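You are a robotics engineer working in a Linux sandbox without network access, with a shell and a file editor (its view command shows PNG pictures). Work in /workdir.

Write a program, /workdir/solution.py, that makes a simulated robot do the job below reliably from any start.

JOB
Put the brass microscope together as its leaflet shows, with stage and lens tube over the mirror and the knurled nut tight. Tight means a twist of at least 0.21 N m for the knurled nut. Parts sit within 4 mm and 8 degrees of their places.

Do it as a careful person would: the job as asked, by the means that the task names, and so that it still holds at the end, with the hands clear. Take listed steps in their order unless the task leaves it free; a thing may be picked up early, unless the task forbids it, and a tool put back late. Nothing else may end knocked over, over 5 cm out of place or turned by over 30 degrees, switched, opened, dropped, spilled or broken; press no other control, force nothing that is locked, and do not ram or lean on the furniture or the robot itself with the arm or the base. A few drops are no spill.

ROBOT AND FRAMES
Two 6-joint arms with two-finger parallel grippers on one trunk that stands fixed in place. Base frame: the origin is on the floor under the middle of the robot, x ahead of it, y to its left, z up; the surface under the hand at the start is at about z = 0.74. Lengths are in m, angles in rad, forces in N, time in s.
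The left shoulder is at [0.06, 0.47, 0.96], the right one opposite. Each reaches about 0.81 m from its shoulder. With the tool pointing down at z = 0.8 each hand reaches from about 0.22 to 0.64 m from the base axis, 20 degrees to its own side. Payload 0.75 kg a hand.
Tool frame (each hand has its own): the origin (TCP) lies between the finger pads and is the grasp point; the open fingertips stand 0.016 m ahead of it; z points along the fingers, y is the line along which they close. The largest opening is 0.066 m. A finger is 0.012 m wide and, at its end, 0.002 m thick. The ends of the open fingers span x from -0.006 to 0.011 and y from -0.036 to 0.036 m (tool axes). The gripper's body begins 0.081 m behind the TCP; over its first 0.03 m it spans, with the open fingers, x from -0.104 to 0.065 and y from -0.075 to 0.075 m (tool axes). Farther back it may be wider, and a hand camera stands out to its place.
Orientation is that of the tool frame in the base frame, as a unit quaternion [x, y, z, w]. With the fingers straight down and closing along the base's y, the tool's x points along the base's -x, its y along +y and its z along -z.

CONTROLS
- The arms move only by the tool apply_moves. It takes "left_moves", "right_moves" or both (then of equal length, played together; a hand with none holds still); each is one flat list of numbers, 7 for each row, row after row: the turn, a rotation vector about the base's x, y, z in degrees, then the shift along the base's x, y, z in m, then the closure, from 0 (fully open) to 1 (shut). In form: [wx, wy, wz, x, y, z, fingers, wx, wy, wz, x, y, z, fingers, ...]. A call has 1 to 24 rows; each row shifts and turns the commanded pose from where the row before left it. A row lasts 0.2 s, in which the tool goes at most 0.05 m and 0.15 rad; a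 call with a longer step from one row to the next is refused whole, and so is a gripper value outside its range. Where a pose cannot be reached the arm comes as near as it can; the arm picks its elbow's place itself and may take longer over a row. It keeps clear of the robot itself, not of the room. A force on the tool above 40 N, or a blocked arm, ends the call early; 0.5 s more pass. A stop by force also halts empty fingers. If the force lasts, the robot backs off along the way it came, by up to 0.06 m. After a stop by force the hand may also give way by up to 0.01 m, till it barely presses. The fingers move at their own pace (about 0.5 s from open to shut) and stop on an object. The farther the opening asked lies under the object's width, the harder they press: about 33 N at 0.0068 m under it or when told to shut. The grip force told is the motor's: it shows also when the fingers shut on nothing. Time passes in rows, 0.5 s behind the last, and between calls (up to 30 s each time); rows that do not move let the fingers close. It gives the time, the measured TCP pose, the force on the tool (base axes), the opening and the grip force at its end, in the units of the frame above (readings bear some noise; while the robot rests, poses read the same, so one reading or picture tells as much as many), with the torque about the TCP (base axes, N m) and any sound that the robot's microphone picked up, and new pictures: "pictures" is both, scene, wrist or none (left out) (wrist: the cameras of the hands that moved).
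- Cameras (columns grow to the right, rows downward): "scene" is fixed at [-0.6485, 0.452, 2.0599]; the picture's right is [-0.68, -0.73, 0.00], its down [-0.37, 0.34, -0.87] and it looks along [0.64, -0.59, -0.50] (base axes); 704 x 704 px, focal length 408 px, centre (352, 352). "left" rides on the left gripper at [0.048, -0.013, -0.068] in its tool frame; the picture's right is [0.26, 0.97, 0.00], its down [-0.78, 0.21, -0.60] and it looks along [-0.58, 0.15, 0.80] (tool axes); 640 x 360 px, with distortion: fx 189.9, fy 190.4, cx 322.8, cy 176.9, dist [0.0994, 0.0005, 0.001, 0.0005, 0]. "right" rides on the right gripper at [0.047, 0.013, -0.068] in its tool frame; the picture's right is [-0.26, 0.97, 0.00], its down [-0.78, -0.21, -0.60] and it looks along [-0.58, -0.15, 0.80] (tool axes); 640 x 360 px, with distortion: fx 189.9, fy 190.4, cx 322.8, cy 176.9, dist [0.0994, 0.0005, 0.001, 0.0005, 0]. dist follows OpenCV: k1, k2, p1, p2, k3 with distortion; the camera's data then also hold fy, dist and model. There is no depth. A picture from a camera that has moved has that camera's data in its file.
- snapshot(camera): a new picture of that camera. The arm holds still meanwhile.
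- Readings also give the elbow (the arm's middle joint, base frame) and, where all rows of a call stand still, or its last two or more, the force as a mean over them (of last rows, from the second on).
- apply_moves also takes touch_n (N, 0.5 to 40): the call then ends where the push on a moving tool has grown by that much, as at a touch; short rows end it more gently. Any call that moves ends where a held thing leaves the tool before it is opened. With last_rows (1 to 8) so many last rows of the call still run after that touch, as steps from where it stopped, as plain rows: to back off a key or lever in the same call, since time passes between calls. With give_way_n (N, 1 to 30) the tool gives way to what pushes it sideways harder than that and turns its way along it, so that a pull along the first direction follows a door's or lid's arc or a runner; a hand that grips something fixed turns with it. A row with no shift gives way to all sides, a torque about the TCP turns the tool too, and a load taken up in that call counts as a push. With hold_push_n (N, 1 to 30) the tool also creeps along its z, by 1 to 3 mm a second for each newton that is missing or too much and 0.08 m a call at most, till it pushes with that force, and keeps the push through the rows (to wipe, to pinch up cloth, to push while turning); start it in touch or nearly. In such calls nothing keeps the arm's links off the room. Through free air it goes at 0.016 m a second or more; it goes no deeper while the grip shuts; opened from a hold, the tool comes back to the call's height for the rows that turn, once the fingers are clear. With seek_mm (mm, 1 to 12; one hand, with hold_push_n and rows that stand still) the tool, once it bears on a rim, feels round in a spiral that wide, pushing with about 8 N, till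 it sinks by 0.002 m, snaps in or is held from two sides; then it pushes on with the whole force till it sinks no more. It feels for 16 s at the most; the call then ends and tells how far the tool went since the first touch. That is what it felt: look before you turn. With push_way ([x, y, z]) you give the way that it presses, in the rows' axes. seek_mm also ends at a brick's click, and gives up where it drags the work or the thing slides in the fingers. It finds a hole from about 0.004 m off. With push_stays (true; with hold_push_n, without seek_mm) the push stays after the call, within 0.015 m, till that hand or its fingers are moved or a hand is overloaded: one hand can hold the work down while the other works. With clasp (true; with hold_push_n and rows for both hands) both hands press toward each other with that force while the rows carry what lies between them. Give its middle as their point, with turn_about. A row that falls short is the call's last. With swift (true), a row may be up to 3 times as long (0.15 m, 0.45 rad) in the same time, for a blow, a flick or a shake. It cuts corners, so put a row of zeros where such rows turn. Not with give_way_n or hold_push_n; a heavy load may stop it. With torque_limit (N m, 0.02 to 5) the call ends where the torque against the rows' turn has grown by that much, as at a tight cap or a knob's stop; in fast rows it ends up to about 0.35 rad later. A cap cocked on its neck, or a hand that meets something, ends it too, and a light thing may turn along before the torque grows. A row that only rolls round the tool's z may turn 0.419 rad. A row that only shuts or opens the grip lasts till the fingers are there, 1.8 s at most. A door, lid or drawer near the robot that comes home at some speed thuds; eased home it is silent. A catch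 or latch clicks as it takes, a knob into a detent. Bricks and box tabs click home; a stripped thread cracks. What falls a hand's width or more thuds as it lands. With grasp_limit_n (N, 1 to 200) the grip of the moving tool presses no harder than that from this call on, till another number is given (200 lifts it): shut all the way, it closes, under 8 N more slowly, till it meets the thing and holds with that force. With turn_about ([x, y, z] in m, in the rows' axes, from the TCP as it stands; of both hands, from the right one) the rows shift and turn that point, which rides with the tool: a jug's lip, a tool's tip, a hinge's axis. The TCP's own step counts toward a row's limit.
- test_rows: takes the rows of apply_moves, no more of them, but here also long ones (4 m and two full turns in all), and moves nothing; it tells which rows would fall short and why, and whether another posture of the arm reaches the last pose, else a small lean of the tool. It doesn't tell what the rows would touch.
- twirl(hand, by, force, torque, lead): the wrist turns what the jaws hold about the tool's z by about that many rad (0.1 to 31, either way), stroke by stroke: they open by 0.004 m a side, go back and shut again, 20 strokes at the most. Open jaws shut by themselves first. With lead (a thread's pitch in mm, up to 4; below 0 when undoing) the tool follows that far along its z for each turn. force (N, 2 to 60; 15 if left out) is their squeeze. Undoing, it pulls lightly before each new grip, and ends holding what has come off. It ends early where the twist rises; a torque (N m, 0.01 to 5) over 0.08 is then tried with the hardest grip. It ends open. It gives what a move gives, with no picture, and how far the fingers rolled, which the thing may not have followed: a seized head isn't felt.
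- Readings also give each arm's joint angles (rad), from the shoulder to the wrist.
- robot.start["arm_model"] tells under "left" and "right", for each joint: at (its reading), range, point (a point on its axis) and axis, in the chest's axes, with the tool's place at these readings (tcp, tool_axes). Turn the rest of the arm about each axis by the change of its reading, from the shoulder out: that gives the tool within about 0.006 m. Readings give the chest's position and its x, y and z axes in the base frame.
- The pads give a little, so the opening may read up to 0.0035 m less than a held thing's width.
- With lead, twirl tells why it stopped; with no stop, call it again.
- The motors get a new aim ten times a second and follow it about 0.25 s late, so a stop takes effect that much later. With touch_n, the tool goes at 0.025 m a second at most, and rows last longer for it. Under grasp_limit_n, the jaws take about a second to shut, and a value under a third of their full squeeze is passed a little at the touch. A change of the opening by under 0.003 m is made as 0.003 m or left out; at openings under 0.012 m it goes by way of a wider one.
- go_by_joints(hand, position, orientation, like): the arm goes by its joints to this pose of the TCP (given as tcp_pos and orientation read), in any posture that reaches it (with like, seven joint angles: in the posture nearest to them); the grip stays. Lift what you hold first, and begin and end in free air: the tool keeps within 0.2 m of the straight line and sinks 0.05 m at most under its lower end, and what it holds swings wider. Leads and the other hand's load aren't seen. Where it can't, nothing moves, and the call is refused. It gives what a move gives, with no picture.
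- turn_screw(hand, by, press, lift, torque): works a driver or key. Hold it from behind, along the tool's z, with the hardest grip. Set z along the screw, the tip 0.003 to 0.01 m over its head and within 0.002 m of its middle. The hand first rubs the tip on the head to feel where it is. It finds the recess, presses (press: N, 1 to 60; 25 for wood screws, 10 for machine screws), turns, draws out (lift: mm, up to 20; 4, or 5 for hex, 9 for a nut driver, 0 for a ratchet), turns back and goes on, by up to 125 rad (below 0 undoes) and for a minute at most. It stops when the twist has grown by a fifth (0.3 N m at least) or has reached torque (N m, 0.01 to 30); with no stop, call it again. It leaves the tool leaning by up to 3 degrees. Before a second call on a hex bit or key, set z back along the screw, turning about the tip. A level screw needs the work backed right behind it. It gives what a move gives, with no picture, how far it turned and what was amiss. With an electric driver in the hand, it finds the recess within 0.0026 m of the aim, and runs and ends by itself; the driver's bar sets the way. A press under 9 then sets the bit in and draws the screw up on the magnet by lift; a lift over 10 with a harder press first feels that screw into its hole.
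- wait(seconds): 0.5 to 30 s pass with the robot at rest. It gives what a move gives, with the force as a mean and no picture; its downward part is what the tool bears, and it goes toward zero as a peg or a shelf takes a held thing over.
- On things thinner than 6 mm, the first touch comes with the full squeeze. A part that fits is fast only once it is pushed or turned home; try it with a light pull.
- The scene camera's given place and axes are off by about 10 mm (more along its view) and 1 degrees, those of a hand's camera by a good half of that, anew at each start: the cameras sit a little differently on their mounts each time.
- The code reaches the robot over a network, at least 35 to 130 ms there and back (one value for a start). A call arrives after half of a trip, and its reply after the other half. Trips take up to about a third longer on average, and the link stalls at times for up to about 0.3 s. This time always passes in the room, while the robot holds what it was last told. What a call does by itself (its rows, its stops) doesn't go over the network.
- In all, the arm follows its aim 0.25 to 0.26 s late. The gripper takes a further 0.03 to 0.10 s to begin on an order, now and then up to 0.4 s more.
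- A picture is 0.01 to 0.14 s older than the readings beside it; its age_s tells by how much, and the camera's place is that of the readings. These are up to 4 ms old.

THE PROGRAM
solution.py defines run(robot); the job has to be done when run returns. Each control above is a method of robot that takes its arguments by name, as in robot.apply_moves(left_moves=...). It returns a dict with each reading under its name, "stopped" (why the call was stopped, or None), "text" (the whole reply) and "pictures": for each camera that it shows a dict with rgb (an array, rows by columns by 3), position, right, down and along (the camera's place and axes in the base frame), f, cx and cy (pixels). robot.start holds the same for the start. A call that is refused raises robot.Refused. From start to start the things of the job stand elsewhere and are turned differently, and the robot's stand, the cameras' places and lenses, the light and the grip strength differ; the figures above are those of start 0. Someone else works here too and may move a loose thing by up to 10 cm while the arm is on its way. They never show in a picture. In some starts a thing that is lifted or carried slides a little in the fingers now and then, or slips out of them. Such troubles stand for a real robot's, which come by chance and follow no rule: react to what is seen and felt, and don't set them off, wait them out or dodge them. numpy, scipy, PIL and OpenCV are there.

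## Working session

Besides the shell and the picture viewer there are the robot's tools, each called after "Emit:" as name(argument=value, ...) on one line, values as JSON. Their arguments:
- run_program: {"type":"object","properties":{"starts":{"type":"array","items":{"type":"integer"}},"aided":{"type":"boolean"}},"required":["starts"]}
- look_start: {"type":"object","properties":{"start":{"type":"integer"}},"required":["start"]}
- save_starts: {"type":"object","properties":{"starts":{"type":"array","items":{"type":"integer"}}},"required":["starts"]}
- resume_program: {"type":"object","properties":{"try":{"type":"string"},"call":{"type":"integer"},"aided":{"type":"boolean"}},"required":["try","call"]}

Start 0 reads:
time: 0.0
left_tcp_pos: [0.4331, 0.2606, 1.0063]
left_orientation: [0.003, 1.0, 0.005, -0.009]
left_ft_force: [0.2, -0.2, 0.4]
left_ft_torque: [-0.04, 0.01, -0.01]
left_finger_gap: 0.0659
left_gripper_force: 0.0
left_joint angles: [0.511, 0.255, 0.0, 1.415, 0.0, 1.492, 0.506]
left_elbow: [0.1761, 0.4051, 1.2351]
right_tcp_pos: [0.3431, -0.0795, 1.0367]
right_orientation: [-0.003, 1.0, -0.01, -0.007]
right_ft_force: [1.1, 1.4, 0.0]
right_ft_torque: [0.0, 0.01, -0.01]
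right_finger_gap: 0.0659
right_gripper_force: 0.0
right_joint angles: [0.944, 0.473, 0.0, 0.977, 0.0, 1.717, 0.937]
right_elbow: [0.1712, -0.317, 1.1999]
chest position: [-0.0001, -0.0001, 0.9598]
chest axes: [[1.0, -0.0002, 0.0], [0.0002, 1.0, 0.0], [0.0, 0.0, 1.0]]
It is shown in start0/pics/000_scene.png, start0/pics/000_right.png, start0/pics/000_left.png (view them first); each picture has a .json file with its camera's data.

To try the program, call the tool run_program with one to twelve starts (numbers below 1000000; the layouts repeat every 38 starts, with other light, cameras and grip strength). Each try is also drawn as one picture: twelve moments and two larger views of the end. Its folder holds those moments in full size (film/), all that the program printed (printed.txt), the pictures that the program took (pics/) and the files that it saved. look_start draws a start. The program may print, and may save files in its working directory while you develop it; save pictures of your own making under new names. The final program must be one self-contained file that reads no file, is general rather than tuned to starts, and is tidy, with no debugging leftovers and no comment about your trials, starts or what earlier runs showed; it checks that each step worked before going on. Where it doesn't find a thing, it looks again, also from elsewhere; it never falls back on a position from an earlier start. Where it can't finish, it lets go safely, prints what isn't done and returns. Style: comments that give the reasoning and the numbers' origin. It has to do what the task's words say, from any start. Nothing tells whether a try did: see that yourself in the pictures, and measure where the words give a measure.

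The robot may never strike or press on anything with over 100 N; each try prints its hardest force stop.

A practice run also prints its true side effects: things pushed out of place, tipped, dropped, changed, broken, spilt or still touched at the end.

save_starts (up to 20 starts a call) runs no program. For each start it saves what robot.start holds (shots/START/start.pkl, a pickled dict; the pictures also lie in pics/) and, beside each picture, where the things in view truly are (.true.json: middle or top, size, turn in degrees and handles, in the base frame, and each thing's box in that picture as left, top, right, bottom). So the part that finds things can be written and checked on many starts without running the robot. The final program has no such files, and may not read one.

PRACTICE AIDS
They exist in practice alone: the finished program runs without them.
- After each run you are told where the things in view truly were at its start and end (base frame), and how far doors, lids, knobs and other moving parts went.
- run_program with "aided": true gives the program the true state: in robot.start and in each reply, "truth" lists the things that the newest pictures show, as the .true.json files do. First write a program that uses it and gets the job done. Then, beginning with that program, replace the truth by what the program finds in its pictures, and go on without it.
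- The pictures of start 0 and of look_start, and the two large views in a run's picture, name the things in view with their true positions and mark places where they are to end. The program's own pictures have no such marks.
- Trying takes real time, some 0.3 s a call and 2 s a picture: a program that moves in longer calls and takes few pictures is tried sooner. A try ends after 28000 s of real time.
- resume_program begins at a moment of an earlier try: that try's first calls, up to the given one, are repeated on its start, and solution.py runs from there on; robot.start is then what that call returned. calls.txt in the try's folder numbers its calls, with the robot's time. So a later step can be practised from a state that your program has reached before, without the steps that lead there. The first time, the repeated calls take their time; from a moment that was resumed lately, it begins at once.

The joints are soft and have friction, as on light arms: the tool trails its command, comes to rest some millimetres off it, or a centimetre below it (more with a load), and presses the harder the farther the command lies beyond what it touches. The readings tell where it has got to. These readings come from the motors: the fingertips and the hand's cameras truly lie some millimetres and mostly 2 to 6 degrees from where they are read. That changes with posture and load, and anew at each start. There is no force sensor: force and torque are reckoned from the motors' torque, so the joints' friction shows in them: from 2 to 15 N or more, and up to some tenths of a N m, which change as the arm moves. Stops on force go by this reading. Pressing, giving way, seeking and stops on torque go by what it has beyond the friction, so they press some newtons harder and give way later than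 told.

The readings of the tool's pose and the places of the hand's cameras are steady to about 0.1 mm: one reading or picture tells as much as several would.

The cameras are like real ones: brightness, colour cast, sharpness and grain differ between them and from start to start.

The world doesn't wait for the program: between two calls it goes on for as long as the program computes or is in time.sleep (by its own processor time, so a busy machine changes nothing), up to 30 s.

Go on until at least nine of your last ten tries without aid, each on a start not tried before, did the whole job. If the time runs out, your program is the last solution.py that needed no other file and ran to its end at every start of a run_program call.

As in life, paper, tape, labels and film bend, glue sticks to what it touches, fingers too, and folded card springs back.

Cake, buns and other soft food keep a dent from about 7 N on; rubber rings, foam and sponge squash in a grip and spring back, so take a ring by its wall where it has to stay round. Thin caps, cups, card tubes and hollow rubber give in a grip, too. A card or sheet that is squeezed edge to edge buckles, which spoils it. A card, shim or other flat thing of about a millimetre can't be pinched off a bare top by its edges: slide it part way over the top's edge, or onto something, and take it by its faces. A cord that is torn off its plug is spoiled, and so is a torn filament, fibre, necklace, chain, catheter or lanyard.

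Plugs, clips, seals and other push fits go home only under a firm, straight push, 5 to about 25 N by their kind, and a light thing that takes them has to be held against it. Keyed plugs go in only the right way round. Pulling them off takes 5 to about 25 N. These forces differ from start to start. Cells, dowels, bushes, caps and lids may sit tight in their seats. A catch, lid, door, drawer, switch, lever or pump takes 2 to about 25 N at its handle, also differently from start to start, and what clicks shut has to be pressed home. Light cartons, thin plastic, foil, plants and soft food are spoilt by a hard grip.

```bash
cd /workdir; ls -laR . | head -60; cat start0/pics/*.json; nproc; free -g; python3 -c "import cv2, numpy, scipy, sys; print(cv2.__version__, numpy.__version__, scipy.__version__, sys.version)"
```

```text
.:
total 16
drwxr-xr-x  4 agent agent 4096 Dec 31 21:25 .
drwxr-xr-x 22 root  root  4096 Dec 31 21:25 ..
drwxr-xr-x  2 agent agent 4096 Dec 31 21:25 pics
drwxr-xr-x  3 agent agent 4096 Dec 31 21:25 start0

./pics:
total 8
drwxr-xr-x 2 agent agent 4096 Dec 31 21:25 .
drwxr-xr-x 4 agent agent 4096 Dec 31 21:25 ..

./start0:
total 12
drwxr-xr-x 3 agent agent 4096 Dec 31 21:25 .
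drwxr-xr-x 4 agent agent 4096 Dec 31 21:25 ..
drwxr-xr-x 2 agent agent 4096 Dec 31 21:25 pics

./start0/pics:
total 1524
drwxr-xr-x 2 agent agent   4096 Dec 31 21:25 .
drwxr-xr-x 3 agent agent   4096 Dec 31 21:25 ..
-rw-r--r-- 1 agent agent    272 Jan  1  1970 000_left.json
-rw-r--r-- 1 agent agent 359251 Jan  1  1970 000_left.png
-rw-r--r-- 1 agent agent    275 Jan  1  1970 000_right.json
-rw-r--r-- 1 agent agent 368417 Jan  1  1970 000_right.png
-rw-r--r-- 1 agent agent    199 Jan  1  1970 000_scene.json
-rw-r--r-- 1 agent agent 810556 Jan  1  1970 000_scene.png
{"position": [0.3877, 0.2478, 1.0738], "right": [-0.2512, 0.9678, 0.0141], "down": [0.7863, 0.1956, 0.586], "along": [0.5645, 0.1583, -0.8101], "f": 189.9, "cx": 322.8, "cy": 176.9, "fy": 190.4, "dist": [0.0994, 0.0005, 0.001, 0.0005, 0], "model": "radial", "age_s": 0.09}{"position": [0.2973, -0.0659, 1.1055], "right": [0.251, 0.9678, -0.022], "down": [0.7848, -0.1901, 0.5899], "along": [0.5667, -0.1653, -0.8072], "f": 189.9, "cx": 322.8, "cy": 176.9, "fy": 190.4, "dist": [0.0994, 0.0005, 0.001, 0.0005, 0], "model": "radial", "age_s": 0.089}{"position": [-0.6485, 0.452, 2.0599], "right": [-0.6787, -0.7344, 0.0], "down": [-0.3678, 0.3399, -0.8656], "along": [0.6357, -0.5875, -0.5008], "f": 407.8, "cx": 352.0, "cy": 352.0, "age_s": 0.102}2
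               total        used        free      shared  buff/cache   available
Mem:               3           0           3           0           0           3
Swap:              0           0           0
4.12.0 2.3.5 1.16.1 3.13.15 (main, Aug  5 2026, 12:25:43) [GCC 15.3.0]
```

View /workdir/start0/pics/000_scene.png

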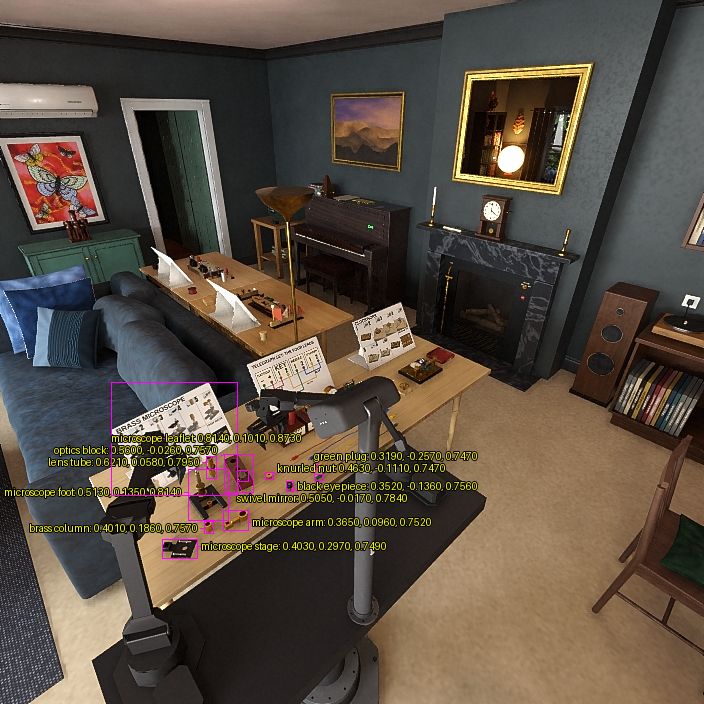

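View /workdir/start0/pics/000_right.png

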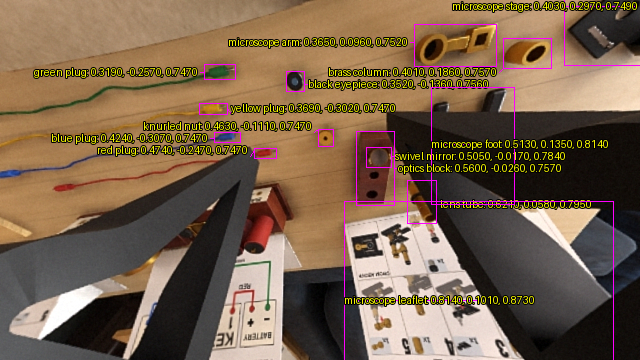

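View /workdir/start0/pics/000_left.png

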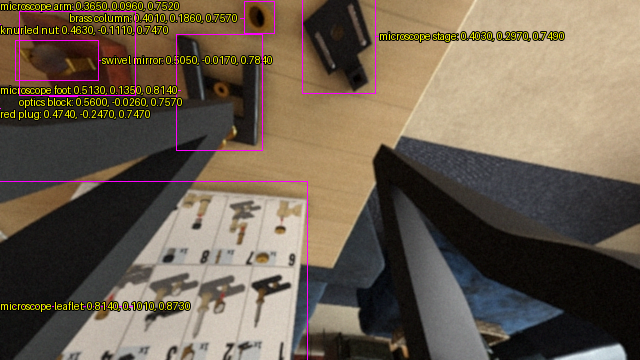

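Emit:
save_starts(starts=[0,1,2,3,4,5,6,7,8,9,10,11,12,13,14,15,16,17,18,19])

```text
shots/0: start.pkl, pics/000_scene.true.json, pics/000_right.true.json, pics/000_left.true.json
shots/1: start.pkl, pics/000_scene.true.json, pics/000_right.true.json, pics/000_left.true.json
shots/2: start.pkl, pics/000_scene.true.json, pics/000_right.true.json, pics/000_left.true.json
shots/3: start.pkl, pics/000_scene.true.json, pics/000_right.true.json, pics/000_left.true.json
shots/4: start.pkl, pics/000_scene.true.json, pics/000_right.true.json, pics/000_left.true.json
shots/5: start.pkl, pics/000_scene.true.json, pics/000_right.true.json, pics/000_left.true.json
shots/6: start.pkl, pics/000_scene.true.json, pics/000_right.true.json, pics/000_left.true.json
shots/7: start.pkl, pics/000_scene.true.json, pics/000_right.true.json, pics/000_left.true.json
shots/8: start.pkl, pics/000_scene.true.json, pics/000_right.true.json, pics/000_left.true.json
shots/9: start.pkl, pics/000_scene.true.json, pics/000_right.true.json, pics/000_left.true.json
shots/10: start.pkl, pics/000_scene.true.json, pics/000_right.true.json, pics/000_left.true.json
shots/11: start.pkl, pics/000_scene.true.json, pics/000_right.true.json, pics/000_left.true.json
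shots/12: start.pkl, pics/000_scene.true.json, pics/000_right.true.json, pics/000_left.true.json
shots/13: start.pkl, pics/000_scene.true.json, pics/000_right.true.json, pics/000_left.true.json
shots/14: start.pkl, pics/000_scene.true.json, pics/000_right.true.json, pics/000_left.true.json
shots/15: start.pkl, pics/000_scene.true.json, pics/000_right.true.json, pics/000_left.true.json
shots/16: start.pkl, pics/000_scene.true.json, pics/000_right.true.json, pics/000_left.true.json
shots/17: start.pkl, pics/000_scene.true.json, pics/000_right.true.json, pics/000_left.true.json
shots/18: start.pkl, pics/000_scene.true.json, pics/000_right.true.json, pics/000_left.true.json
shots/19: start.pkl, pics/000_scene.true.json, pics/000_right.true.json, pics/000_left.true.json
```

Emit:
look_start(start=1)

```text
time: 0.0
left_tcp_pos: [0.3341, 0.1155, 0.9819]
left_orientation: [0.003, 1.0, 0.009, -0.007]
left_ft_force: [-0.3, 0.6, -0.4]
left_ft_torque: [-0.02, 0.05, -0.01]
left_finger_gap: 0.066
left_gripper_force: 0.0
left_joint angles: [0.913, 0.337, 0.0, 1.375, 0.0, 1.452, 0.908]
left_elbow: [0.155, 0.347, 1.224]
right_tcp_pos: [0.3713, -0.1894, 0.9937]
right_orientation: [-0.002, 1.0, -0.007, -0.008]
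right_ft_force: [-0.6, 1.1, 1.0]
right_ft_torque: [-0.01, 0.01, 0.03]
right_finger_gap: 0.066
right_gripper_force: 0.0
right_joint angles: [0.733, 0.232, 0.0, 1.489, 0.002, 1.442, 0.728]
right_elbow: [0.1539, -0.385, 1.238]
chest position: [0.0001, -0.0001, 0.9599]
chest axes: [[1.0, -0.0002, 0.0], [0.0002, 1.0, 0.0], [0.0, 0.0, 1.0]]
pictures: runs/002_start1/pics/000_scene.png, runs/002_start1/pics/000_right.png, runs/002_start1/pics/000_left.png
```

```bash
cd /workdir; ls shots/0 shots/0/pics; for c in scene left right; do cat shots/0/pics/000_$c.true.json; echo; echo; done; python3 -c "
import pickle
s=pickle.load(open('shots/0/start.pkl','rb'))
for k,v in s.items():
    if k=='pictures':
        for c,p in v.items(): print(c,{a:(b if a!='rgb' else b.shape) for a,b in p.items()})
    else: print(k,':',v)
"
```

```text
shots/0:
pics
start.pkl

shots/0/pics:
000_left.json
000_left.png
000_left.true.json
000_right.json
000_right.png
000_right.true.json
000_scene.json
000_scene.png
000_scene.true.json
{"time_s": 0.0, "things": [{"name": "swivel mirror", "centre": [0.505, -0.017, 0.784], "size": [0.039, 0.028, 0.045], "yaw": -84.0, "tilt": 0, "foot_top_z": [0.761, 0.806], "box": [237, 470, 248, 481]}, {"name": "microscope stage", "centre": [0.403, 0.297, 0.749], "size": [0.07, 0.105, 0.018], "yaw": -45.0, "tilt": 0, "foot_top_z": [0.74, 0.758], "box": [162, 539, 197, 558]}, {"name": "brass column", "centre": [0.401, 0.186, 0.757], "size": [0.025, 0.025, 0.034], "yaw": 155.0, "tilt": 0, "foot_top_z": [0.74, 0.774], "box": [204, 521, 213, 533]}, {"name": "microscope arm", "centre": [0.365, 0.096, 0.752], "size": [0.034, 0.09, 0.024], "yaw": -6.0, "tilt": 0, "foot_top_z": [0.74, 0.764], "box": [223, 510, 248, 530]}, {"name": "lens tube", "centre": [0.621, 0.058, 0.795], "size":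 [0.034, 0.034, 0.111], "yaw": -2.0, "tilt": 0, "foot_top_z": [0.74, 0.851], "box": [206, 456, 216, 478]}, {"name": "black eyepiece", "centre": [0.352, -0.136, 0.756], "size": [0.027, 0.027, 0.033], "yaw": 139.0, "tilt": 0, "foot_top_z": [0.74, 0.773], "box": [286, 481, 293, 491]}, {"name": "knurled nut", "centre": [0.463, -0.111, 0.747], "size": [0.03, 0.03, 0.015], "yaw": -24.0, "tilt": 0, "foot_top_z": [0.74, 0.755], "box": [265, 472, 273, 479]}, {"name": "microscope foot", "centre": [0.513, 0.135, 0.814], "size": [0.1, 0.135, 0.149], "yaw": -90.0, "tilt": 0, "foot_top_z": [0.74, 0.888], "box": [188, 469, 228, 520]}, {"name": "green plug", "centre": [0.319, -0.257, 0.747], "size": [0.014, 0.014, 0.05], "yaw": 0.0, "tilt": 90, "foot_top_z": [0.739, 0.755], "box": [314, 474, 323, 480]}, {"name": "optics block", "centre": [0.56, -0.026, 0.757], "size": [0.06, 0.17, 0.034], "yaw": -99.0, "tilt": 0, "foot_top_z": [0.74, 0.774], "box": [224, 454, 253, 492]}, {"name": "red plug", "centre": [0.474, -0.247, 0.747], "size": [0.014, 0.014, 0.05], "yaw": 0.0, "tilt": 90, "foot_top_z": [0.739, 0.755]}, {"name": "yellow plug", "centre": [0.369, -0.302, 0.747], "size": [0.014, 0.014, 0.05], "yaw": 0.0, "tilt": 90, "foot_top_z": [0.739, 0.755]}, {"name": "blue plug", "centre": [0.424, -0.307, 0.747], "size": [0.014, 0.014, 0.05], "yaw": 0.0, "tilt": 90, "foot_top_z": [0.739, 0.755]}, {"name": "microscope leaflet", "centre": [0.814, 0.101, 0.873], "size": [0.42, 0.193, 0.265], "yaw": -84.0, "tilt": 0, "foot_top_z": [0.74, 1.005], "box": [111, 382, 237, 495]}]}

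{"time_s": 0.0, "things": [{"name": "swivel mirror", "centre": [0.505, -0.017, 0.784], "size": [0.039, 0.028, 0.045], "yaw": -84.0, "tilt": 0, "foot_top_z": [0.761, 0.806], "box": [15, 40, 98, 80]}, {"name": "microscope stage", "centre": [0.403, 0.297, 0.749], "size": [0.07, 0.105, 0.018], "yaw": -45.0, "tilt": 0, "foot_top_z": [0.74, 0.758], "box": [302, -22, 375, 93]}, {"name": "brass column", "centre": [0.401, 0.186, 0.757], "size": [0.025, 0.025, 0.034], "yaw": 155.0, "tilt": 0, "foot_top_z": [0.74, 0.774], "box": [244, 1, 274, 33]}, {"name": "microscope arm", "centre": [0.365, 0.096, 0.752], "size": [0.034, 0.09, 0.024], "yaw": -6.0, "tilt": 0, "foot_top_z": [0.74, 0.764], "box": [94, -102, 224, -20]}, {"name": "lens tube", "centre": [0.621, 0.058, 0.795], "size": [0.034, 0.034, 0.111], "yaw": -2.0, "tilt": 0, "foot_top_z": [0.74, 0.851]}, {"name": "black eyepiece", "centre": [0.352, -0.136, 0.756], "size": [0.027, 0.027, 0.033], "yaw": 139.0, "tilt": 0, "foot_top_z": [0.74, 0.773]}, {"name": "knurled nut", "centre": [0.463, -0.111, 0.747], "size": [0.03, 0.03, 0.015], "yaw": -24.0, "tilt": 0, "foot_top_z": [0.74, 0.755], "box": [-112, -64, -27, -7]}, {"name": "microscope foot", "centre": [0.513, 0.135, 0.814], "size": [0.1, 0.135, 0.149], "yaw": -90.0, "tilt": 0, "foot_top_z": [0.74, 0.888], "box": [176, 34, 262, 150]}, {"name": "green plug", "centre": [0.319, -0.257, 0.747], "size": [0.014, 0.014, 0.05], "yaw": 0.0, "tilt": 90, "foot_top_z": [0.739, 0.755]}, {"name": "optics block", "centre": [0.56, -0.026, 0.757], "size": [0.06, 0.17, 0.034], "yaw": -99.0, "tilt": 0, "foot_top_z": [0.74, 0.774], "box": [19, 11, 135, 95]}, {"name": "red plug", "centre": [0.474, -0.247, 0.747], "size": [0.014, 0.014, 0.05], "yaw": 0.0, "tilt": 90, "foot_top_z": [0.739, 0.755], "box":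 [-301, -104, -278, -87]}, {"name": "yellow plug", "centre": [0.369, -0.302, 0.747], "size": [0.014, 0.014, 0.05], "yaw": 0.0, "tilt": 90, "foot_top_z": [0.739, 0.755]}, {"name": "blue plug", "centre": [0.424, -0.307, 0.747], "size": [0.014, 0.014, 0.05], "yaw": 0.0, "tilt": 90, "foot_top_z": [0.739, 0.755]}, {"name": "microscope leaflet", "centre": [0.814, 0.101, 0.873], "size": [0.42, 0.193, 0.265], "yaw": -84.0, "tilt": 0, "foot_top_z": [0.74, 1.005], "box": [-41, 181, 307, 435]}]}

{"time_s": 0.0, "things": [{"name": "swivel mirror", "centre": [0.505, -0.017, 0.784], "size": [0.039, 0.028, 0.045], "yaw": -84.0, "tilt": 0, "foot_top_z": [0.761, 0.806], "box": [366, 147, 391, 167]}, {"name": "microscope stage", "centre": [0.403, 0.297, 0.749], "size": [0.07, 0.105, 0.018], "yaw": -45.0, "tilt": 0, "foot_top_z": [0.74, 0.758], "box": [564, -59, 707, 65]}, {"name": "brass column", "centre": [0.401, 0.186, 0.757], "size": [0.025, 0.025, 0.034], "yaw": 155.0, "tilt": 0, "foot_top_z": [0.74, 0.774], "box": [503, 38, 551, 68]}, {"name": "microscope arm", "centre": [0.365, 0.096, 0.752], "size": [0.034, 0.09, 0.024], "yaw": -6.0, "tilt": 0, "foot_top_z": [0.74, 0.764], "box": [414, 24, 496, 66]}, {"name": "lens tube", "centre": [0.621, 0.058, 0.795], "size": [0.034, 0.034, 0.111], "yaw": -2.0, "tilt": 0, "foot_top_z": [0.74, 0.851], "box": [407, 180, 436, 223]}, {"name": "black eyepiece", "centre": [0.352, -0.136, 0.756], "size": [0.027, 0.027, 0.033], "yaw": 139.0, "tilt": 0, "foot_top_z": [0.74, 0.773], "box": [286, 71, 304, 91]}, {"name": "knurled nut", "centre": [0.463, -0.111, 0.747], "size": [0.03, 0.03, 0.015], "yaw": -24.0, "tilt": 0, "foot_top_z": [0.74, 0.755], "box": [318, 129, 333, 146]}, {"name": "microscope foot", "centre": [0.513, 0.135, 0.814], "size": [0.1, 0.135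, 0.149], "yaw": -90.0, "tilt": 0, "foot_top_z": [0.74, 0.888], "box": [431, 87, 514, 204]}, {"name": "green plug", "centre": [0.319, -0.257, 0.747], "size": [0.014, 0.014, 0.05], "yaw": 0.0, "tilt": 90, "foot_top_z": [0.739, 0.755], "box": [204, 64, 235, 79]}, {"name": "optics block", "centre": [0.56, -0.026, 0.757], "size": [0.06, 0.17, 0.034], "yaw": -99.0, "tilt": 0, "foot_top_z": [0.74, 0.774], "box": [356, 131, 394, 205]}, {"name": "red plug", "centre": [0.474, -0.247, 0.747], "size": [0.014, 0.014, 0.05], "yaw": 0.0, "tilt": 90, "foot_top_z": [0.739, 0.755], "box": [254, 148, 276, 158]}, {"name": "yellow plug", "centre": [0.369, -0.302, 0.747], "size": [0.014, 0.014, 0.05], "yaw": 0.0, "tilt": 90, "foot_top_z": [0.739, 0.755], "box": [199, 103, 227, 114]}, {"name": "blue plug", "centre": [0.424, -0.307, 0.747], "size": [0.014, 0.014, 0.05], "yaw": 0.0, "tilt": 90, "foot_top_z": [0.739, 0.755], "box": [214, 132, 240, 142]}, {"name": "microscope leaflet", "centre": [0.814, 0.101, 0.873], "size": [0.42, 0.193, 0.265], "yaw": -84.0, "tilt": 0, "foot_top_z": [0.74, 1.005], "box": [344, 201, 613, 404]}]}

stopped : None
text : time: 0.0
left_tcp_pos: [0.4331, 0.2606, 1.0063]
left_orientation: [0.003, 1.0, 0.005, -0.009]
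left_ft_force: [0.2, -0.2, 0.4]
left_ft_torque: [-0.04, 0.01, -0.01]
left_finger_gap: 0.0659
left_gripper_force: 0.0
left_joint angles: [0.511, 0.255, 0.0, 1.415, 0.0, 1.492, 0.506]
left_elbow: [0.1761, 0.4051, 1.2351]
right_tcp_pos: [0.3431, -0.0795, 1.0367]
right_orientation: [-0.003, 1.0, -0.01, -0.007]
right_ft_force: [1.1, 1.4, 0.0]
right_ft_torque: [0.0, 0.01, -0.01]
right_finger_gap: 0.0659
right_gripper_force: 0.0
right_joint angles: [0.944, 0.473, 0.0, 0.977, 0.0, 1.717, 0.937]
right_elbow: [0.1712, -0.317, 1.1999]
chest position: [-0.0001, -0.0001, 0.9598]
chest axes: [[1.0, -0.0002, 0.0], [0.0002, 1.0, 0.0], [0.0, 0.0, 1.0]]
time : 0.0
left_tcp_pos : [0.4331, 0.2606, 1.0063]
left_orientation : [0.003, 1.0, 0.005, -0.009]
left_ft_force : [0.2, -0.2, 0.4]
left_ft_torque : [-0.04, 0.01, -0.01]
left_finger_gap : 0.0659
left_gripper_force : 0.0
left_joint angles : [0.511, 0.255, 0.0, 1.415, 0.0, 1.492, 0.506]
left_elbow : [0.1761, 0.4051, 1.2351]
right_tcp_pos : [0.3431, -0.0795, 1.0367]
right_orientation : [-0.003, 1.0, -0.01, -0.007]
right_ft_force : [1.1, 1.4, 0.0]
right_ft_torque : [0.0, 0.01, -0.01]
right_finger_gap : 0.0659
right_gripper_force : 0.0
right_joint angles : [0.944, 0.473, 0.0, 0.977, 0.0, 1.717, 0.937]
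right_elbow : [0.1712, -0.317, 1.1999]
chest position : [-0.0001, -0.0001, 0.9598]
chest axes : [[1.0, -0.0002, 0.0], [0.0002, 1.0, 0.0], [0.0, 0.0, 1.0]]
scene {'position': array([-0.6485,  0.452 ,  2.0599]), 'right': array([-0.6787, -0.7344,  0.    ]), 'down': array([-0.3678,  0.3399, -0.8656]), 'along': array([ 0.6357, -0.5875, -0.5008]), 'f': 407.8, 'cx': 352.0, 'cy': 352.0, 'age_s': 0.102, 'rgb': (704, 704, 3)}
right {'position': array([ 0.2973, -0.0659,  1.1055]), 'right': array([ 0.251 ,  0.9678, -0.022 ]), 'down': array([ 0.7848, -0.1901,  0.5899]), 'along': array([ 0.5667, -0.1653, -0.8072]), 'f': 189.9, 'cx': 322.8, 'cy': 176.9, 'fy': 190.4, 'dist': array([0.0994, 0.0005, 0.001 , 0.0005, 0.    ]), 'model': 'radial', 'age_s': 0.089, 'rgb': (360, 640, 3)}
left {'position': array([0.3877, 0.2478, 1.0738]), 'right': array([-0.2512,  0.9678,  0.0141]), 'down': array([0.7863, 0.1956, 0.586 ]), 'along': array([ 0.5645,  0.1583, -0.8101]), 'f': 189.9, 'cx': 322.8, 'cy': 176.9, 'fy': 190.4, 'dist': array([0.0994, 0.0005, 0.001 , 0.0005, 0.    ]), 'model': 'radial', 'age_s': 0.09, 'rgb': (360, 640, 3)}
arm_model : {'left': {'at': [0.51138, 0.25412, 0.0, 1.41459, 0.0, 1.49278, 0.50615], 'range': [[-3.05433, 3.05433], [-1.81514, 1.22173], [0.0, 0.0], [0.03491, 3.10669], [-3.05433, 3.05433], [-1.8326, 2.19911], [-3.05433, 3.05433]], 'point': [[0.06, 0.47, -0.0481], [0.06, 0.47, 0.0], [0.06, 0.47, 0.0], [0.176, 0.4049, 0.2754], [0.3496, 0.3075, 0.2558], [0.4364, 0.2587, 0.246], [0.4346, 0.2598, 0.1413]], 'axis': [[0.0, 0.0, -1.0], [0.4894, 0.872, 0.0], [0.0, 0.0, 0.0], [0.4894, 0.872, 0.0], [-0.8679, 0.4871, 0.0978], [0.4894, 0.872, 0.0001], [0.0174, -0.0098, 0.9998]], 'slides': [False, False, False, False, False, False, False], 'tcp': [0.433, 0.2607, 0.0463], 'tool_axes': [[-0.9999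, 0.0044, 0.0166], [0.0046, 0.9999, 0.0098], [-0.0166, 0.0098, -0.9998]]}, 'right': {'at': [0.94335, 0.47264, 0.0, 0.97651, 0.0007, 1.71688, 0.93724], 'range': [[-3.05433, 3.05433], [-1.81514, 1.22173], [0.0, 0.0], [0.03491, 3.10669], [-3.05433, 3.05433], [-1.8326, 2.19911], [-3.05433, 3.05433]], 'point': [[0.06, -0.47, -0.048], [0.06, -0.47, 0.0], [0.06, -0.47, 0.0], [0.1713, -0.3165, 0.24], [0.2879, -0.1558, 0.2642], [0.3461, -0.0754, 0.2764], [0.3446, -0.0775, 0.1717]], 'axis': [[0.0, 0.0, 1.0], [-0.8095, 0.5871, 0.0], [0.0, 0.0, 0.0], [-0.8095, 0.5871, 0.0], [0.5827, 0.8036, 0.1213], [-0.8096, 0.587, 0.0007], [-0.015, -0.0195, -0.9997]], 'slides': [False, False, False, False, False, False, False], 'tcp': [0.3432, -0.0793, 0.0767], 'tool_axes': [[-0.9999, -0.0053, 0.0143], [-0.0055, 0.9998, -0.0194], [-0.0142, -0.0195, -0.9997]]}}
```

View /workdir/runs/002_start1/pics/000_scene.png

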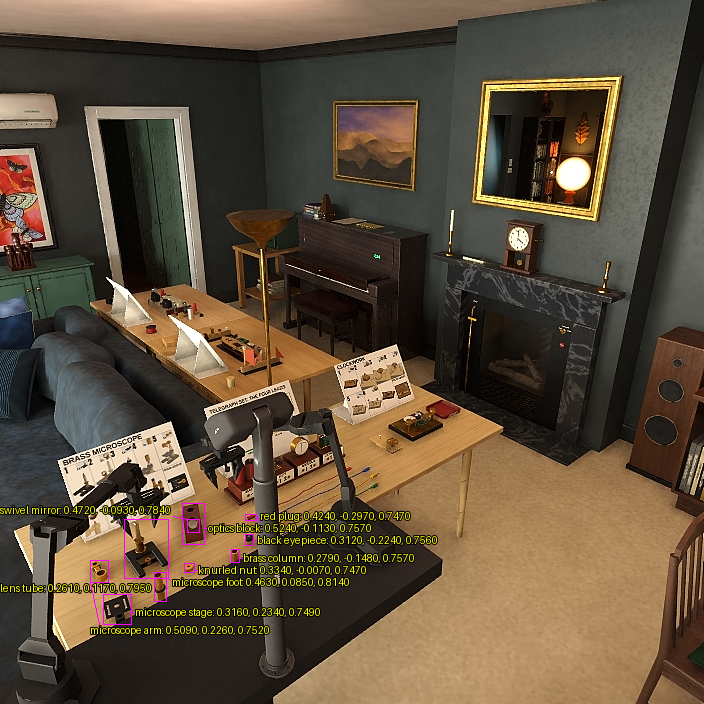

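Emit:
save_starts(starts=[20,21,22,23,24,25,26,27,28,29,30,31,32,33,34,35,36,37,38,39])

```text
shots/20: start.pkl, pics/000_scene.true.json, pics/000_right.true.json, pics/000_left.true.json
shots/21: start.pkl, pics/000_scene.true.json, pics/000_right.true.json, pics/000_left.true.json
shots/22: start.pkl, pics/000_scene.true.json, pics/000_right.true.json, pics/000_left.true.json
shots/23: start.pkl, pics/000_scene.true.json, pics/000_right.true.json, pics/000_left.true.json
shots/24: start.pkl, pics/000_scene.true.json, pics/000_right.true.json, pics/000_left.true.json
shots/25: start.pkl, pics/000_scene.true.json, pics/000_right.true.json, pics/000_left.true.json
shots/26: start.pkl, pics/000_scene.true.json, pics/000_right.true.json, pics/000_left.true.json
shots/27: start.pkl, pics/000_scene.true.json, pics/000_right.true.json, pics/000_left.true.json
shots/28: start.pkl, pics/000_scene.true.json, pics/000_right.true.json, pics/000_left.true.json
shots/29: start.pkl, pics/000_scene.true.json, pics/000_right.true.json, pics/000_left.true.json
shots/30: start.pkl, pics/000_scene.true.json, pics/000_right.true.json, pics/000_left.true.json
shots/31: start.pkl, pics/000_scene.true.json, pics/000_right.true.json, pics/000_left.true.json
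shots/32: start.pkl, pics/000_scene.true.json, pics/000_right.true.json, pics/000_left.true.json
shots/33: start.pkl, pics/000_scene.true.json, pics/000_right.true.json, pics/000_left.true.json
shots/34: start.pkl, pics/000_scene.true.json, pics/000_right.true.json, pics/000_left.true.json
shots/35: start.pkl, pics/000_scene.true.json, pics/000_right.true.json, pics/000_left.true.json
shots/36: start.pkl, pics/000_scene.true.json, pics/000_right.true.json, pics/000_left.true.json
shots/37: start.pkl, pics/000_scene.true.json, pics/000_right.true.json, pics/000_left.true.json
shots/38: start.pkl, pics/000_scene.true.json, pics/000_right.true.json, pics/000_left.true.json
shots/39: start.pkl, pics/000_scene.true.json, pics/000_right.true.json, pics/000_left.true.json
```

```bash
cd /workdir; mkdir -p dev; cat > dev/layouts.py <<'E'
import json,pickle,numpy as np
names=['microscope foot','optics block','swivel mirror','microscope stage','brass column','microscope arm','knurled nut','lens tube','black eyepiece','microscope leaflet']
alln=set()
for s in range(40):
    T={}
    for c in ('scene','left','right'):
        for t in json.load(open(f'shots/{s}/pics/000_{c}.true.json'))['things']: T[t['name']]=t
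    alln|=set(T)
    print(s,' | '.join(f"{n.split()[-1][:4]} {T[n]['centre'][0]:.2f},{T[n]['centre'][1]:+.2f},{T[n]['yaw']:+4.0f}" + ('' if T[n]['tilt']==0 else ' T%d'%T[n]['tilt']) if n in T else n+' ?' for n in names), T['microscope foot']['foot_top_z'])
print(alln)
E
python3 dev/layouts.py
```

```text
0 foot 0.51,+0.14, -90 | bloc 0.56,-0.03, -99 | mirr 0.51,-0.02, -84 | stag 0.40,+0.30, -45 | colu 0.40,+0.19,+155 | arm 0.36,+0.10,  -6 | nut 0.46,-0.11, -24 | tube 0.62,+0.06,  -2 | eyep 0.35,-0.14,+139 | leaf 0.81,+0.10, -84 [0.74, 0.888]
1 foot 0.46,+0.09, -90 | bloc 0.52,-0.11,-111 | mirr 0.47,-0.09, -96 | stag 0.32,+0.23, +80 | colu 0.28,-0.15,  -2 | arm 0.51,+0.23, -90 | nut 0.33,-0.01,+139 | tube 0.26,+0.12,+111 | eyep 0.31,-0.22,-130 | microscope leaflet ? [0.74, 0.888]
2 foot 0.41,+0.09, -90 | bloc 0.48,-0.12, -72 | mirr 0.43,-0.14, -57 | stag 0.35,+0.30,+134 | colu 0.40,+0.20,-122 | arm 0.48,+0.27,-146 | nut 0.26,+0.09, -38 | tube 0.32,-0.16, +64 | eyep 0.50,-0.01, -49 | leaf 0.71,+0.05, -97 [0.74, 0.888]
3 foot 0.41,+0.14, -90 | bloc 0.41,-0.07, -71 | mirr 0.36,-0.08, -56 | stag 0.44,+0.29,+122 | colu 0.29,+0.14, +97 | arm 0.55,+0.17,+162 | knurled nut ? | tube 0.28,-0.08,-109 | eyep 0.28,+0.03,  -7 | leaf 0.73,+0.03, -97 [0.74, 0.888]
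4 foot 0.51,-0.01, -90 | bloc 0.40,-0.18, -92 | mirr 0.34,-0.18, -77 | stag 0.46,+0.13, +24 | colu 0.68,-0.22, -25 | arm 0.37,-0.07,+123 | nut 0.33,+0.14, -53 | tube 0.52,-0.19, -65 | eyep 0.40,-0.26,+153 | microscope leaflet ? [0.74, 0.888]
5 foot 0.46,-0.01, -90 | bloc 0.48,-0.24, -86 | mirr 0.43,-0.24, -71 | stag 0.34,+0.17,+147 | colu 0.45,-0.16, -60 | arm 0.50,+0.15,+174 | nut 0.34,-0.36,-118 | tube 0.34,+0.04,-149 | black eyepiece ? | leaf 0.76,+0.04, -87 [0.74, 0.888]
6 foot 0.46,+0.09, -90 | bloc 0.53,-0.12, -93 | mirr 0.47,-0.12, -78 | stag 0.34,+0.28,-130 | colu 0.58,+0.10, -20 | arm 0.54,+0.22, -44 | nut 0.27,+0.13, -52 | tube 0.35,+0.13, -62 | eyep 0.46,+0.18,+142 | microscope leaflet ? [0.74, 0.888]
7 foot 0.41,-0.01, -90 | bloc 0.52,-0.20, -96 | mirr 0.46,-0.19, -81 | stag 0.56,-0.01,-104 | colu 0.29,-0.02, -28 | arm 0.56,+0.12, -64 | nut 0.37,-0.24,  -6 | tube 0.27,-0.30, +28 | eyep 0.29,-0.08, -22 | microscope leaflet ? [0.74, 0.888]
8 foot 0.46,+0.09, -90 | bloc 0.46,-0.02, -91 | mirr 0.41,-0.02, -76 | stag 0.30,+0.16,+135 | colu 0.27,-0.21, -62 | arm 0.59,+0.26, +62 | nut 0.39,-0.13, -95 | tube 0.59,-0.12,  +8 | eyep 0.62,-0.03,-117 | leaf 0.78,+0.07, -95 [0.74, 0.888]
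9 foot 0.51,+0.14, -90 | bloc 0.39,-0.01,-116 | mirr 0.34,+0.02,-101 | stag 0.47,+0.34,-142 | colu 0.35,+0.24,-155 | arm 0.64,+0.23,-106 | nut 0.32,-0.15, +75 | tube 0.54,+0.01, +31 | eyep 0.48,+0.22,  +6 | microscope leaflet ? [0.74, 0.888]
10 foot 0.56,+0.04, -90 | bloc 0.54,-0.12, -93 | mirr 0.48,-0.12, -78 | stag 0.42,+0.21,  -1 | colu 0.45,+0.02, -86 | arm 0.55,+0.19, +15 | nut 0.45,-0.05,+171 | tube 0.64,-0.24,-117 | eyep 0.37,+0.12,-119 | microscope leaflet ? [0.74, 0.888]
11 foot 0.46,+0.14, -90 | bloc 0.40,-0.02, -79 | mirr 0.35,-0.03, -64 | stag 0.52,+0.25,-100 | colu 0.28,+0.20,-127 | arm 0.58,-0.04, +40 | nut 0.26,+0.02,-137 | tube 0.28,-0.17,+175 | eyep 0.35,-0.09, +70 | microscope leaflet ? [0.74, 0.888]
12 foot 0.46,+0.18, -90 | bloc 0.51,+0.00, -80 | mirr 0.46,-0.01, -65 | stag 0.31,+0.34, +22 | colu 0.61,+0.20,-100 | arm 0.56,+0.29, +60 | nut 0.33,-0.09, +69 | tube 0.36,+0.10,  +8 | eyep 0.43,+0.09,-135 | leaf 0.79,+0.12, -89 [0.74, 0.888]
13 foot 0.46,-0.01, -90 | bloc 0.40,-0.16, -82 | mirr 0.34,-0.17, -67 | stag 0.32,+0.14, +88 | colu 0.36,-0.07, +80 | arm 0.59,+0.02,-109 | nut 0.29,+0.01,-128 | tube 0.60,-0.10,+121 | eyep 0.30,-0.25,+153 | microscope leaflet ? [0.74, 0.888]
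14 foot 0.51,+0.09, -90 | bloc 0.48,-0.07, -93 | mirr 0.42,-0.07, -78 | stag 0.47,+0.23,+166 | colu 0.36,+0.26, -79 | arm 0.61,+0.30,-153 | nut 0.52,-0.21,-166 | tube 0.58,-0.08, -69 | eyep 0.33,-0.16,  +2 | microscope leaflet ? [0.74, 0.888]
15 foot 0.46,+0.04, -90 | bloc 0.41,-0.12,-115 | mirr 0.36,-0.10,-100 | stag 0.32,+0.13, -97 | colu 0.49,+0.13, +74 | arm 0.35,+0.26,+139 | nut 0.31,+0.04, -70 | tube 0.59,-0.07,-131 | eyep 0.47,-0.23,+170 | leaf 0.74,+0.03, -88 [0.74, 0.888]
16 foot 0.46,+0.04, -90 | bloc 0.50,-0.11, -66 | mirr 0.45,-0.13, -51 | stag 0.31,+0.13,-122 | colu 0.36,-0.20,-149 | arm 0.46,+0.21, -13 | nut 0.36,-0.10, +96 | tube 0.60,+0.04, -14 | black eyepiece ? | leaf 0.75,+0.11, -89 [0.74, 0.888]
17 foot 0.46,+0.14, -90 | bloc 0.47,-0.06, -96 | mirr 0.41,-0.05, -81 | stag 0.33,+0.29, -43 | colu 0.57,+0.11, -80 | arm 0.58,+0.27, +13 | nut 0.35,-0.20,-107 | tube 0.31,-0.01, -47 | eyep 0.57,+0.02, +15 | leaf 0.73,+0.10, -88 [0.74, 0.888]
18 foot 0.46,+0.09, -90 | bloc 0.58,-0.10, -88 | mirr 0.52,-0.11, -73 | stag 0.43,+0.28, +11 | colu 0.58,+0.09, -92 | arm 0.58,+0.25,-178 | nut 0.34,+0.12,-125 | tube 0.30,-0.16, +78 | eyep 0.56,+0.16, -59 | microscope leaflet ? [0.74, 0.888]
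19 foot 0.46,+0.18, -90 | bloc 0.55,+0.02, -83 | mirr 0.50,+0.01, -68 | stag 0.44,+0.37,-169 | colu 0.34,-0.12,-177 | arm 0.60,+0.36,-140 | nut 0.57,-0.13, -51 | tube 0.32,+0.06,-177 | eyep 0.33,-0.04,  -7 | microscope leaflet ? [0.74, 0.888]
20 foot 0.51,+0.04, -90 | bloc 0.46,-0.12, -95 | mirr 0.41,-0.11, -80 | stag 0.44,+0.21,-118 | colu 0.32,-0.14, +41 | arm 0.61,+0.14,+122 | nut 0.36,-0.04,+162 | tube 0.37,-0.27,+141 | eyep 0.65,-0.08,+172 | microscope leaflet ? [0.74, 0.888]
21 foot 0.46,-0.01, -90 | bloc 0.45,-0.18, -90 | mirr 0.39,-0.18, -75 | stag 0.30,+0.14, -32 | colu 0.30,-0.05,+117 | arm 0.37,-0.11, +90 | nut 0.35,-0.03,+164 | tube 0.57,-0.19,+173 | eyep 0.57,+0.05,+160 | leaf 0.78,-0.14, -97 [0.74, 0.888]
22 foot 0.46,+0.09, -90 | bloc 0.56,-0.09, -81 | mirr 0.51,-0.10, -66 | stag 0.43,+0.30,-159 | colu 0.42,-0.06, -68 | arm 0.38,+0.19,+111 | nut 0.56,-0.00,-157 | tube 0.28,-0.04, -89 | eyep 0.38,-0.18, +75 | microscope leaflet ? [0.74, 0.888]
23 foot 0.46,+0.04, -90 | bloc 0.48,-0.08, -94 | mirr 0.42,-0.08, -79 | stag 0.37,+0.16,-108 | colu 0.32,+0.03,+110 | arm 0.53,+0.21, +38 | nut 0.30,-0.17, -42 | tube 0.59,-0.21, +24 | eyep 0.52,+0.11,+180 | microscope leaflet ? [0.74, 0.888]
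24 foot 0.51,+0.04, -90 | bloc 0.48,-0.10,-105 | mirr 0.42,-0.08, -90 | stag 0.41,+0.20,-111 | colu 0.31,+0.20,+127 | arm 0.53,+0.22, +40 | nut 0.36,-0.20, +98 | tube 0.35,-0.02, +52 | eyep 0.37,-0.28, -97 | microscope leaflet ? [0.74, 0.888]
25 foot 0.46,-0.01, -90 | bloc 0.45,-0.21, -53 | mirr 0.40,-0.25, -38 | stag 0.39,+0.19, -29 | colu 0.34,-0.11, +85 | arm 0.54,+0.17,-178 | nut 0.35,+0.05, +92 | tube 0.60,-0.10,-119 | eyep 0.29,+0.05,-180 | microscope leaflet ? [0.74, 0.888]
26 foot 0.51,+0.14, -90 | bloc 0.56,-0.09,-112 | mirr 0.51,-0.06, -97 | stag 0.46,+0.31, -96 | colu 0.31,-0.16,  -1 | arm 0.65,+0.29, -41 | nut 0.37,+0.13,+102 | tube 0.64,+0.07,-122 | eyep 0.38,-0.06,-118 | microscope leaflet ? [0.74, 0.888]
27 foot 0.41,-0.01, -90 | bloc 0.36,-0.20, -71 | mirr 0.31,-0.22, -56 | stag 0.30,+0.17, +53 | colu 0.27,+0.04, -66 | arm 0.55,+0.17, +57 | nut 0.49,-0.18,+158 | tube 0.28,-0.11, +10 | eyep 0.50,+0.07,  +0 | leaf 0.71,-0.01, -89 [0.74, 0.888]
28 foot 0.51,+0.09, -90 | bloc 0.44,-0.11, -91 | mirr 0.38,-0.11, -76 | stag 0.37,+0.20, -34 | colu 0.63,+0.12, +96 | arm 0.50,+0.24, -23 | nut 0.30,-0.02,+121 | tube 0.40,-0.02,-128 | eyep 0.64,-0.09,+126 | microscope leaflet ? [0.74, 0.888]
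29 foot 0.46,+0.09, -90 | bloc 0.54,-0.09, -92 | mirr 0.48,-0.09, -77 | stag 0.37,+0.28,+155 | colu 0.63,-0.17,-153 | arm 0.53,+0.30, -89 | nut 0.31,+0.02,-177 | tube 0.33,-0.09, +59 | eyep 0.42,-0.20, +46 | microscope leaflet ? [0.74, 0.888]
30 foot 0.46,+0.18, -90 | bloc 0.53,+0.01, -91 | mirr 0.48,+0.01, -76 | stag 0.31,+0.28,  +3 | colu 0.28,+0.04, +76 | arm 0.48,+0.31, +57 | nut 0.60,-0.07,-160 | tube 0.60,+0.29, -73 | eyep 0.55,+0.06, -88 | leaf 0.75,+0.22, -88 [0.74, 0.888]
31 foot 0.46,+0.04, -90 | bloc 0.48,-0.18, -86 | mirr 0.42,-0.19, -71 | stag 0.44,+0.18,-157 | colu 0.27,-0.19, +12 | arm 0.60,+0.18, -66 | nut 0.36,-0.05,  +3 | lens tube ? | eyep 0.43,-0.08, +32 | microscope leaflet ? [0.74, 0.888]
32 foot 0.56,+0.04, -90 | bloc 0.50,-0.10, -71 | mirr 0.45,-0.12, -56 | stag 0.70,+0.20,-143 | colu 0.43,-0.23,+118 | arm 0.56,+0.16, -22 | nut 0.46,+0.16,-120 | tube 0.41,+0.00, +69 | eyep 0.67,-0.10, -66 | microscope leaflet ? [0.74, 0.888]
33 foot 0.46,+0.04, -90 | bloc 0.56,-0.15, -94 | mirr 0.50,-0.15, -79 | stag 0.31,+0.01,-168 | colu 0.36,+0.10,+154 | arm 0.50,+0.16,-124 | nut 0.49,-0.06,  +5 | tube 0.33,-0.26, +50 | eyep 0.56,-0.08,+145 | microscope leaflet ? [0.74, 0.888]
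34 foot 0.46,+0.14, -90 | bloc 0.46,-0.08, -88 | mirr 0.40,-0.08, -73 | stag 0.46,+0.32,-174 | colu 0.40,+0.00,+139 | arm 0.31,+0.08, +27 | nut 0.33,+0.20, -30 | tube 0.29,-0.08,+110 | eyep 0.60,+0.03,  +6 | leaf 0.74,+0.13, -93 [0.74, 0.888]
35 foot 0.51,+0.14, -90 | bloc 0.59,-0.05, -70 | mirr 0.54,-0.07, -55 | stag 0.39,+0.33, +66 | colu 0.39,+0.19, -33 | arm 0.64,+0.24,-151 | nut 0.46,-0.12,+155 | tube 0.33,+0.13,+141 | eyep 0.38,+0.07,  -3 | microscope leaflet ? [0.74, 0.888]
36 foot 0.41,+0.25, -45 | bloc 0.49,+0.12, -37 | mirr 0.46,+0.08, -22 | stag 0.30,+0.12,-131 | colu 0.57,+0.22,+152 | arm 0.31,+0.45,+103 | nut 0.38,-0.01, +22 | tube 0.46,-0.07, -72 | eyep 0.54,-0.03, +36 | leaf 0.66,+0.41, -45 [0.74, 0.888]
37 foot 0.51,+0.09, -90 | bloc 0.63,-0.11,-115 | mirr 0.58,-0.08,-100 | stag 0.40,+0.30, -60 | colu 0.35,-0.18,+143 | arm 0.66,+0.16,-115 | nut 0.36,-0.06,+121 | tube 0.34,+0.04,-138 | eyep 0.54,+0.21, +35 | microscope leaflet ? [0.74, 0.888]
38 foot 0.51,+0.14, -90 | bloc 0.56,-0.03, -99 | mirr 0.51,-0.02, -84 | stag 0.40,+0.30, -45 | colu 0.40,+0.19,+155 | arm 0.36,+0.10,  -6 | nut 0.46,-0.11, -24 | tube 0.62,+0.06,  -2 | eyep 0.35,-0.14,+139 | microscope leaflet ? [0.74, 0.888]
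39 foot 0.46,+0.09, -90 | bloc 0.52,-0.11,-111 | mirr 0.47,-0.09, -96 | stag 0.32,+0.23, +80 | colu 0.28,-0.15,  -2 | arm 0.51,+0.23, -89 | nut 0.33,-0.01,+139 | tube 0.26,+0.12,+111 | eyep 0.31,-0.22,-130 | microscope leaflet ? [0.74, 0.888]
{'telegraph set', 'brass column', 'microscope foot', 'microscope stage', 'green plug', 'microscope leaflet', 'red plug', 'blue plug', 'swivel mirror', 'knurled nut', 'optics block', 'yellow plug', 'microscope arm', 'black eyepiece', 'lens tube'}
```

```bash
cd /workdir; cat > solution.py <<'E'
import numpy as np, pickle
from scipy.spatial.transform import Rotation as Rot
def run(robot):
    st={'r':robot.start}
    def pose(h): 
        r=st['r']; return np.array(r[h+'_tcp_pos']), Rot.from_quat(r[h+'_orientation'])
    def go(h,p,R,g=0.0,pic='wrist'):
        p0,R0=pose(h)
        dp=np.array(p)-p0; w=(R*R0.inv()).as_rotvec()
        n=int(max(1,np.ceil(np.linalg.norm(dp)/0.04),np.ceil(np.linalg.norm(w)/0.13)))
        row=list(np.degrees(w/n))+list(dp/n)+[g]
        r=robot.apply_moves(**{h+'_moves':row*n},pictures=pic)
        st['r']={**st['r'],**r}
        p1,R1=pose(h)
        print(h,'err',np.round(p1-p,4),np.round(np.degrees((R1*R.inv()).as_rotvec()),1),r['stopped'])
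        return r
    D=Rot.from_quat([0,1,0,0])
    def tilt(deg,yaw=0): return Rot.from_euler('z',yaw,degrees=True)*Rot.from_euler('y',-deg,degrees=True)*D
    r=go('left',[0.55,0.2,1.05],tilt(20))
    print(r['text'])
    for y in (0.24,0.16,0.08,0.0):
        go('left',[0.70,y,0.99],tilt(40))
        go('left',[0.69,y,0.92],tilt(40))
        go('left',[0.70,y,0.99],tilt(40),pic='none')
    go('left',[0.64,0.1,0.99],tilt(40))
    go('left',[0.64,0.1,0.99],tilt(40),g=1.0)
    go('left',[0.64,0.1,0.99],tilt(40),g=1.0)
E
```

```text
(no output)
```

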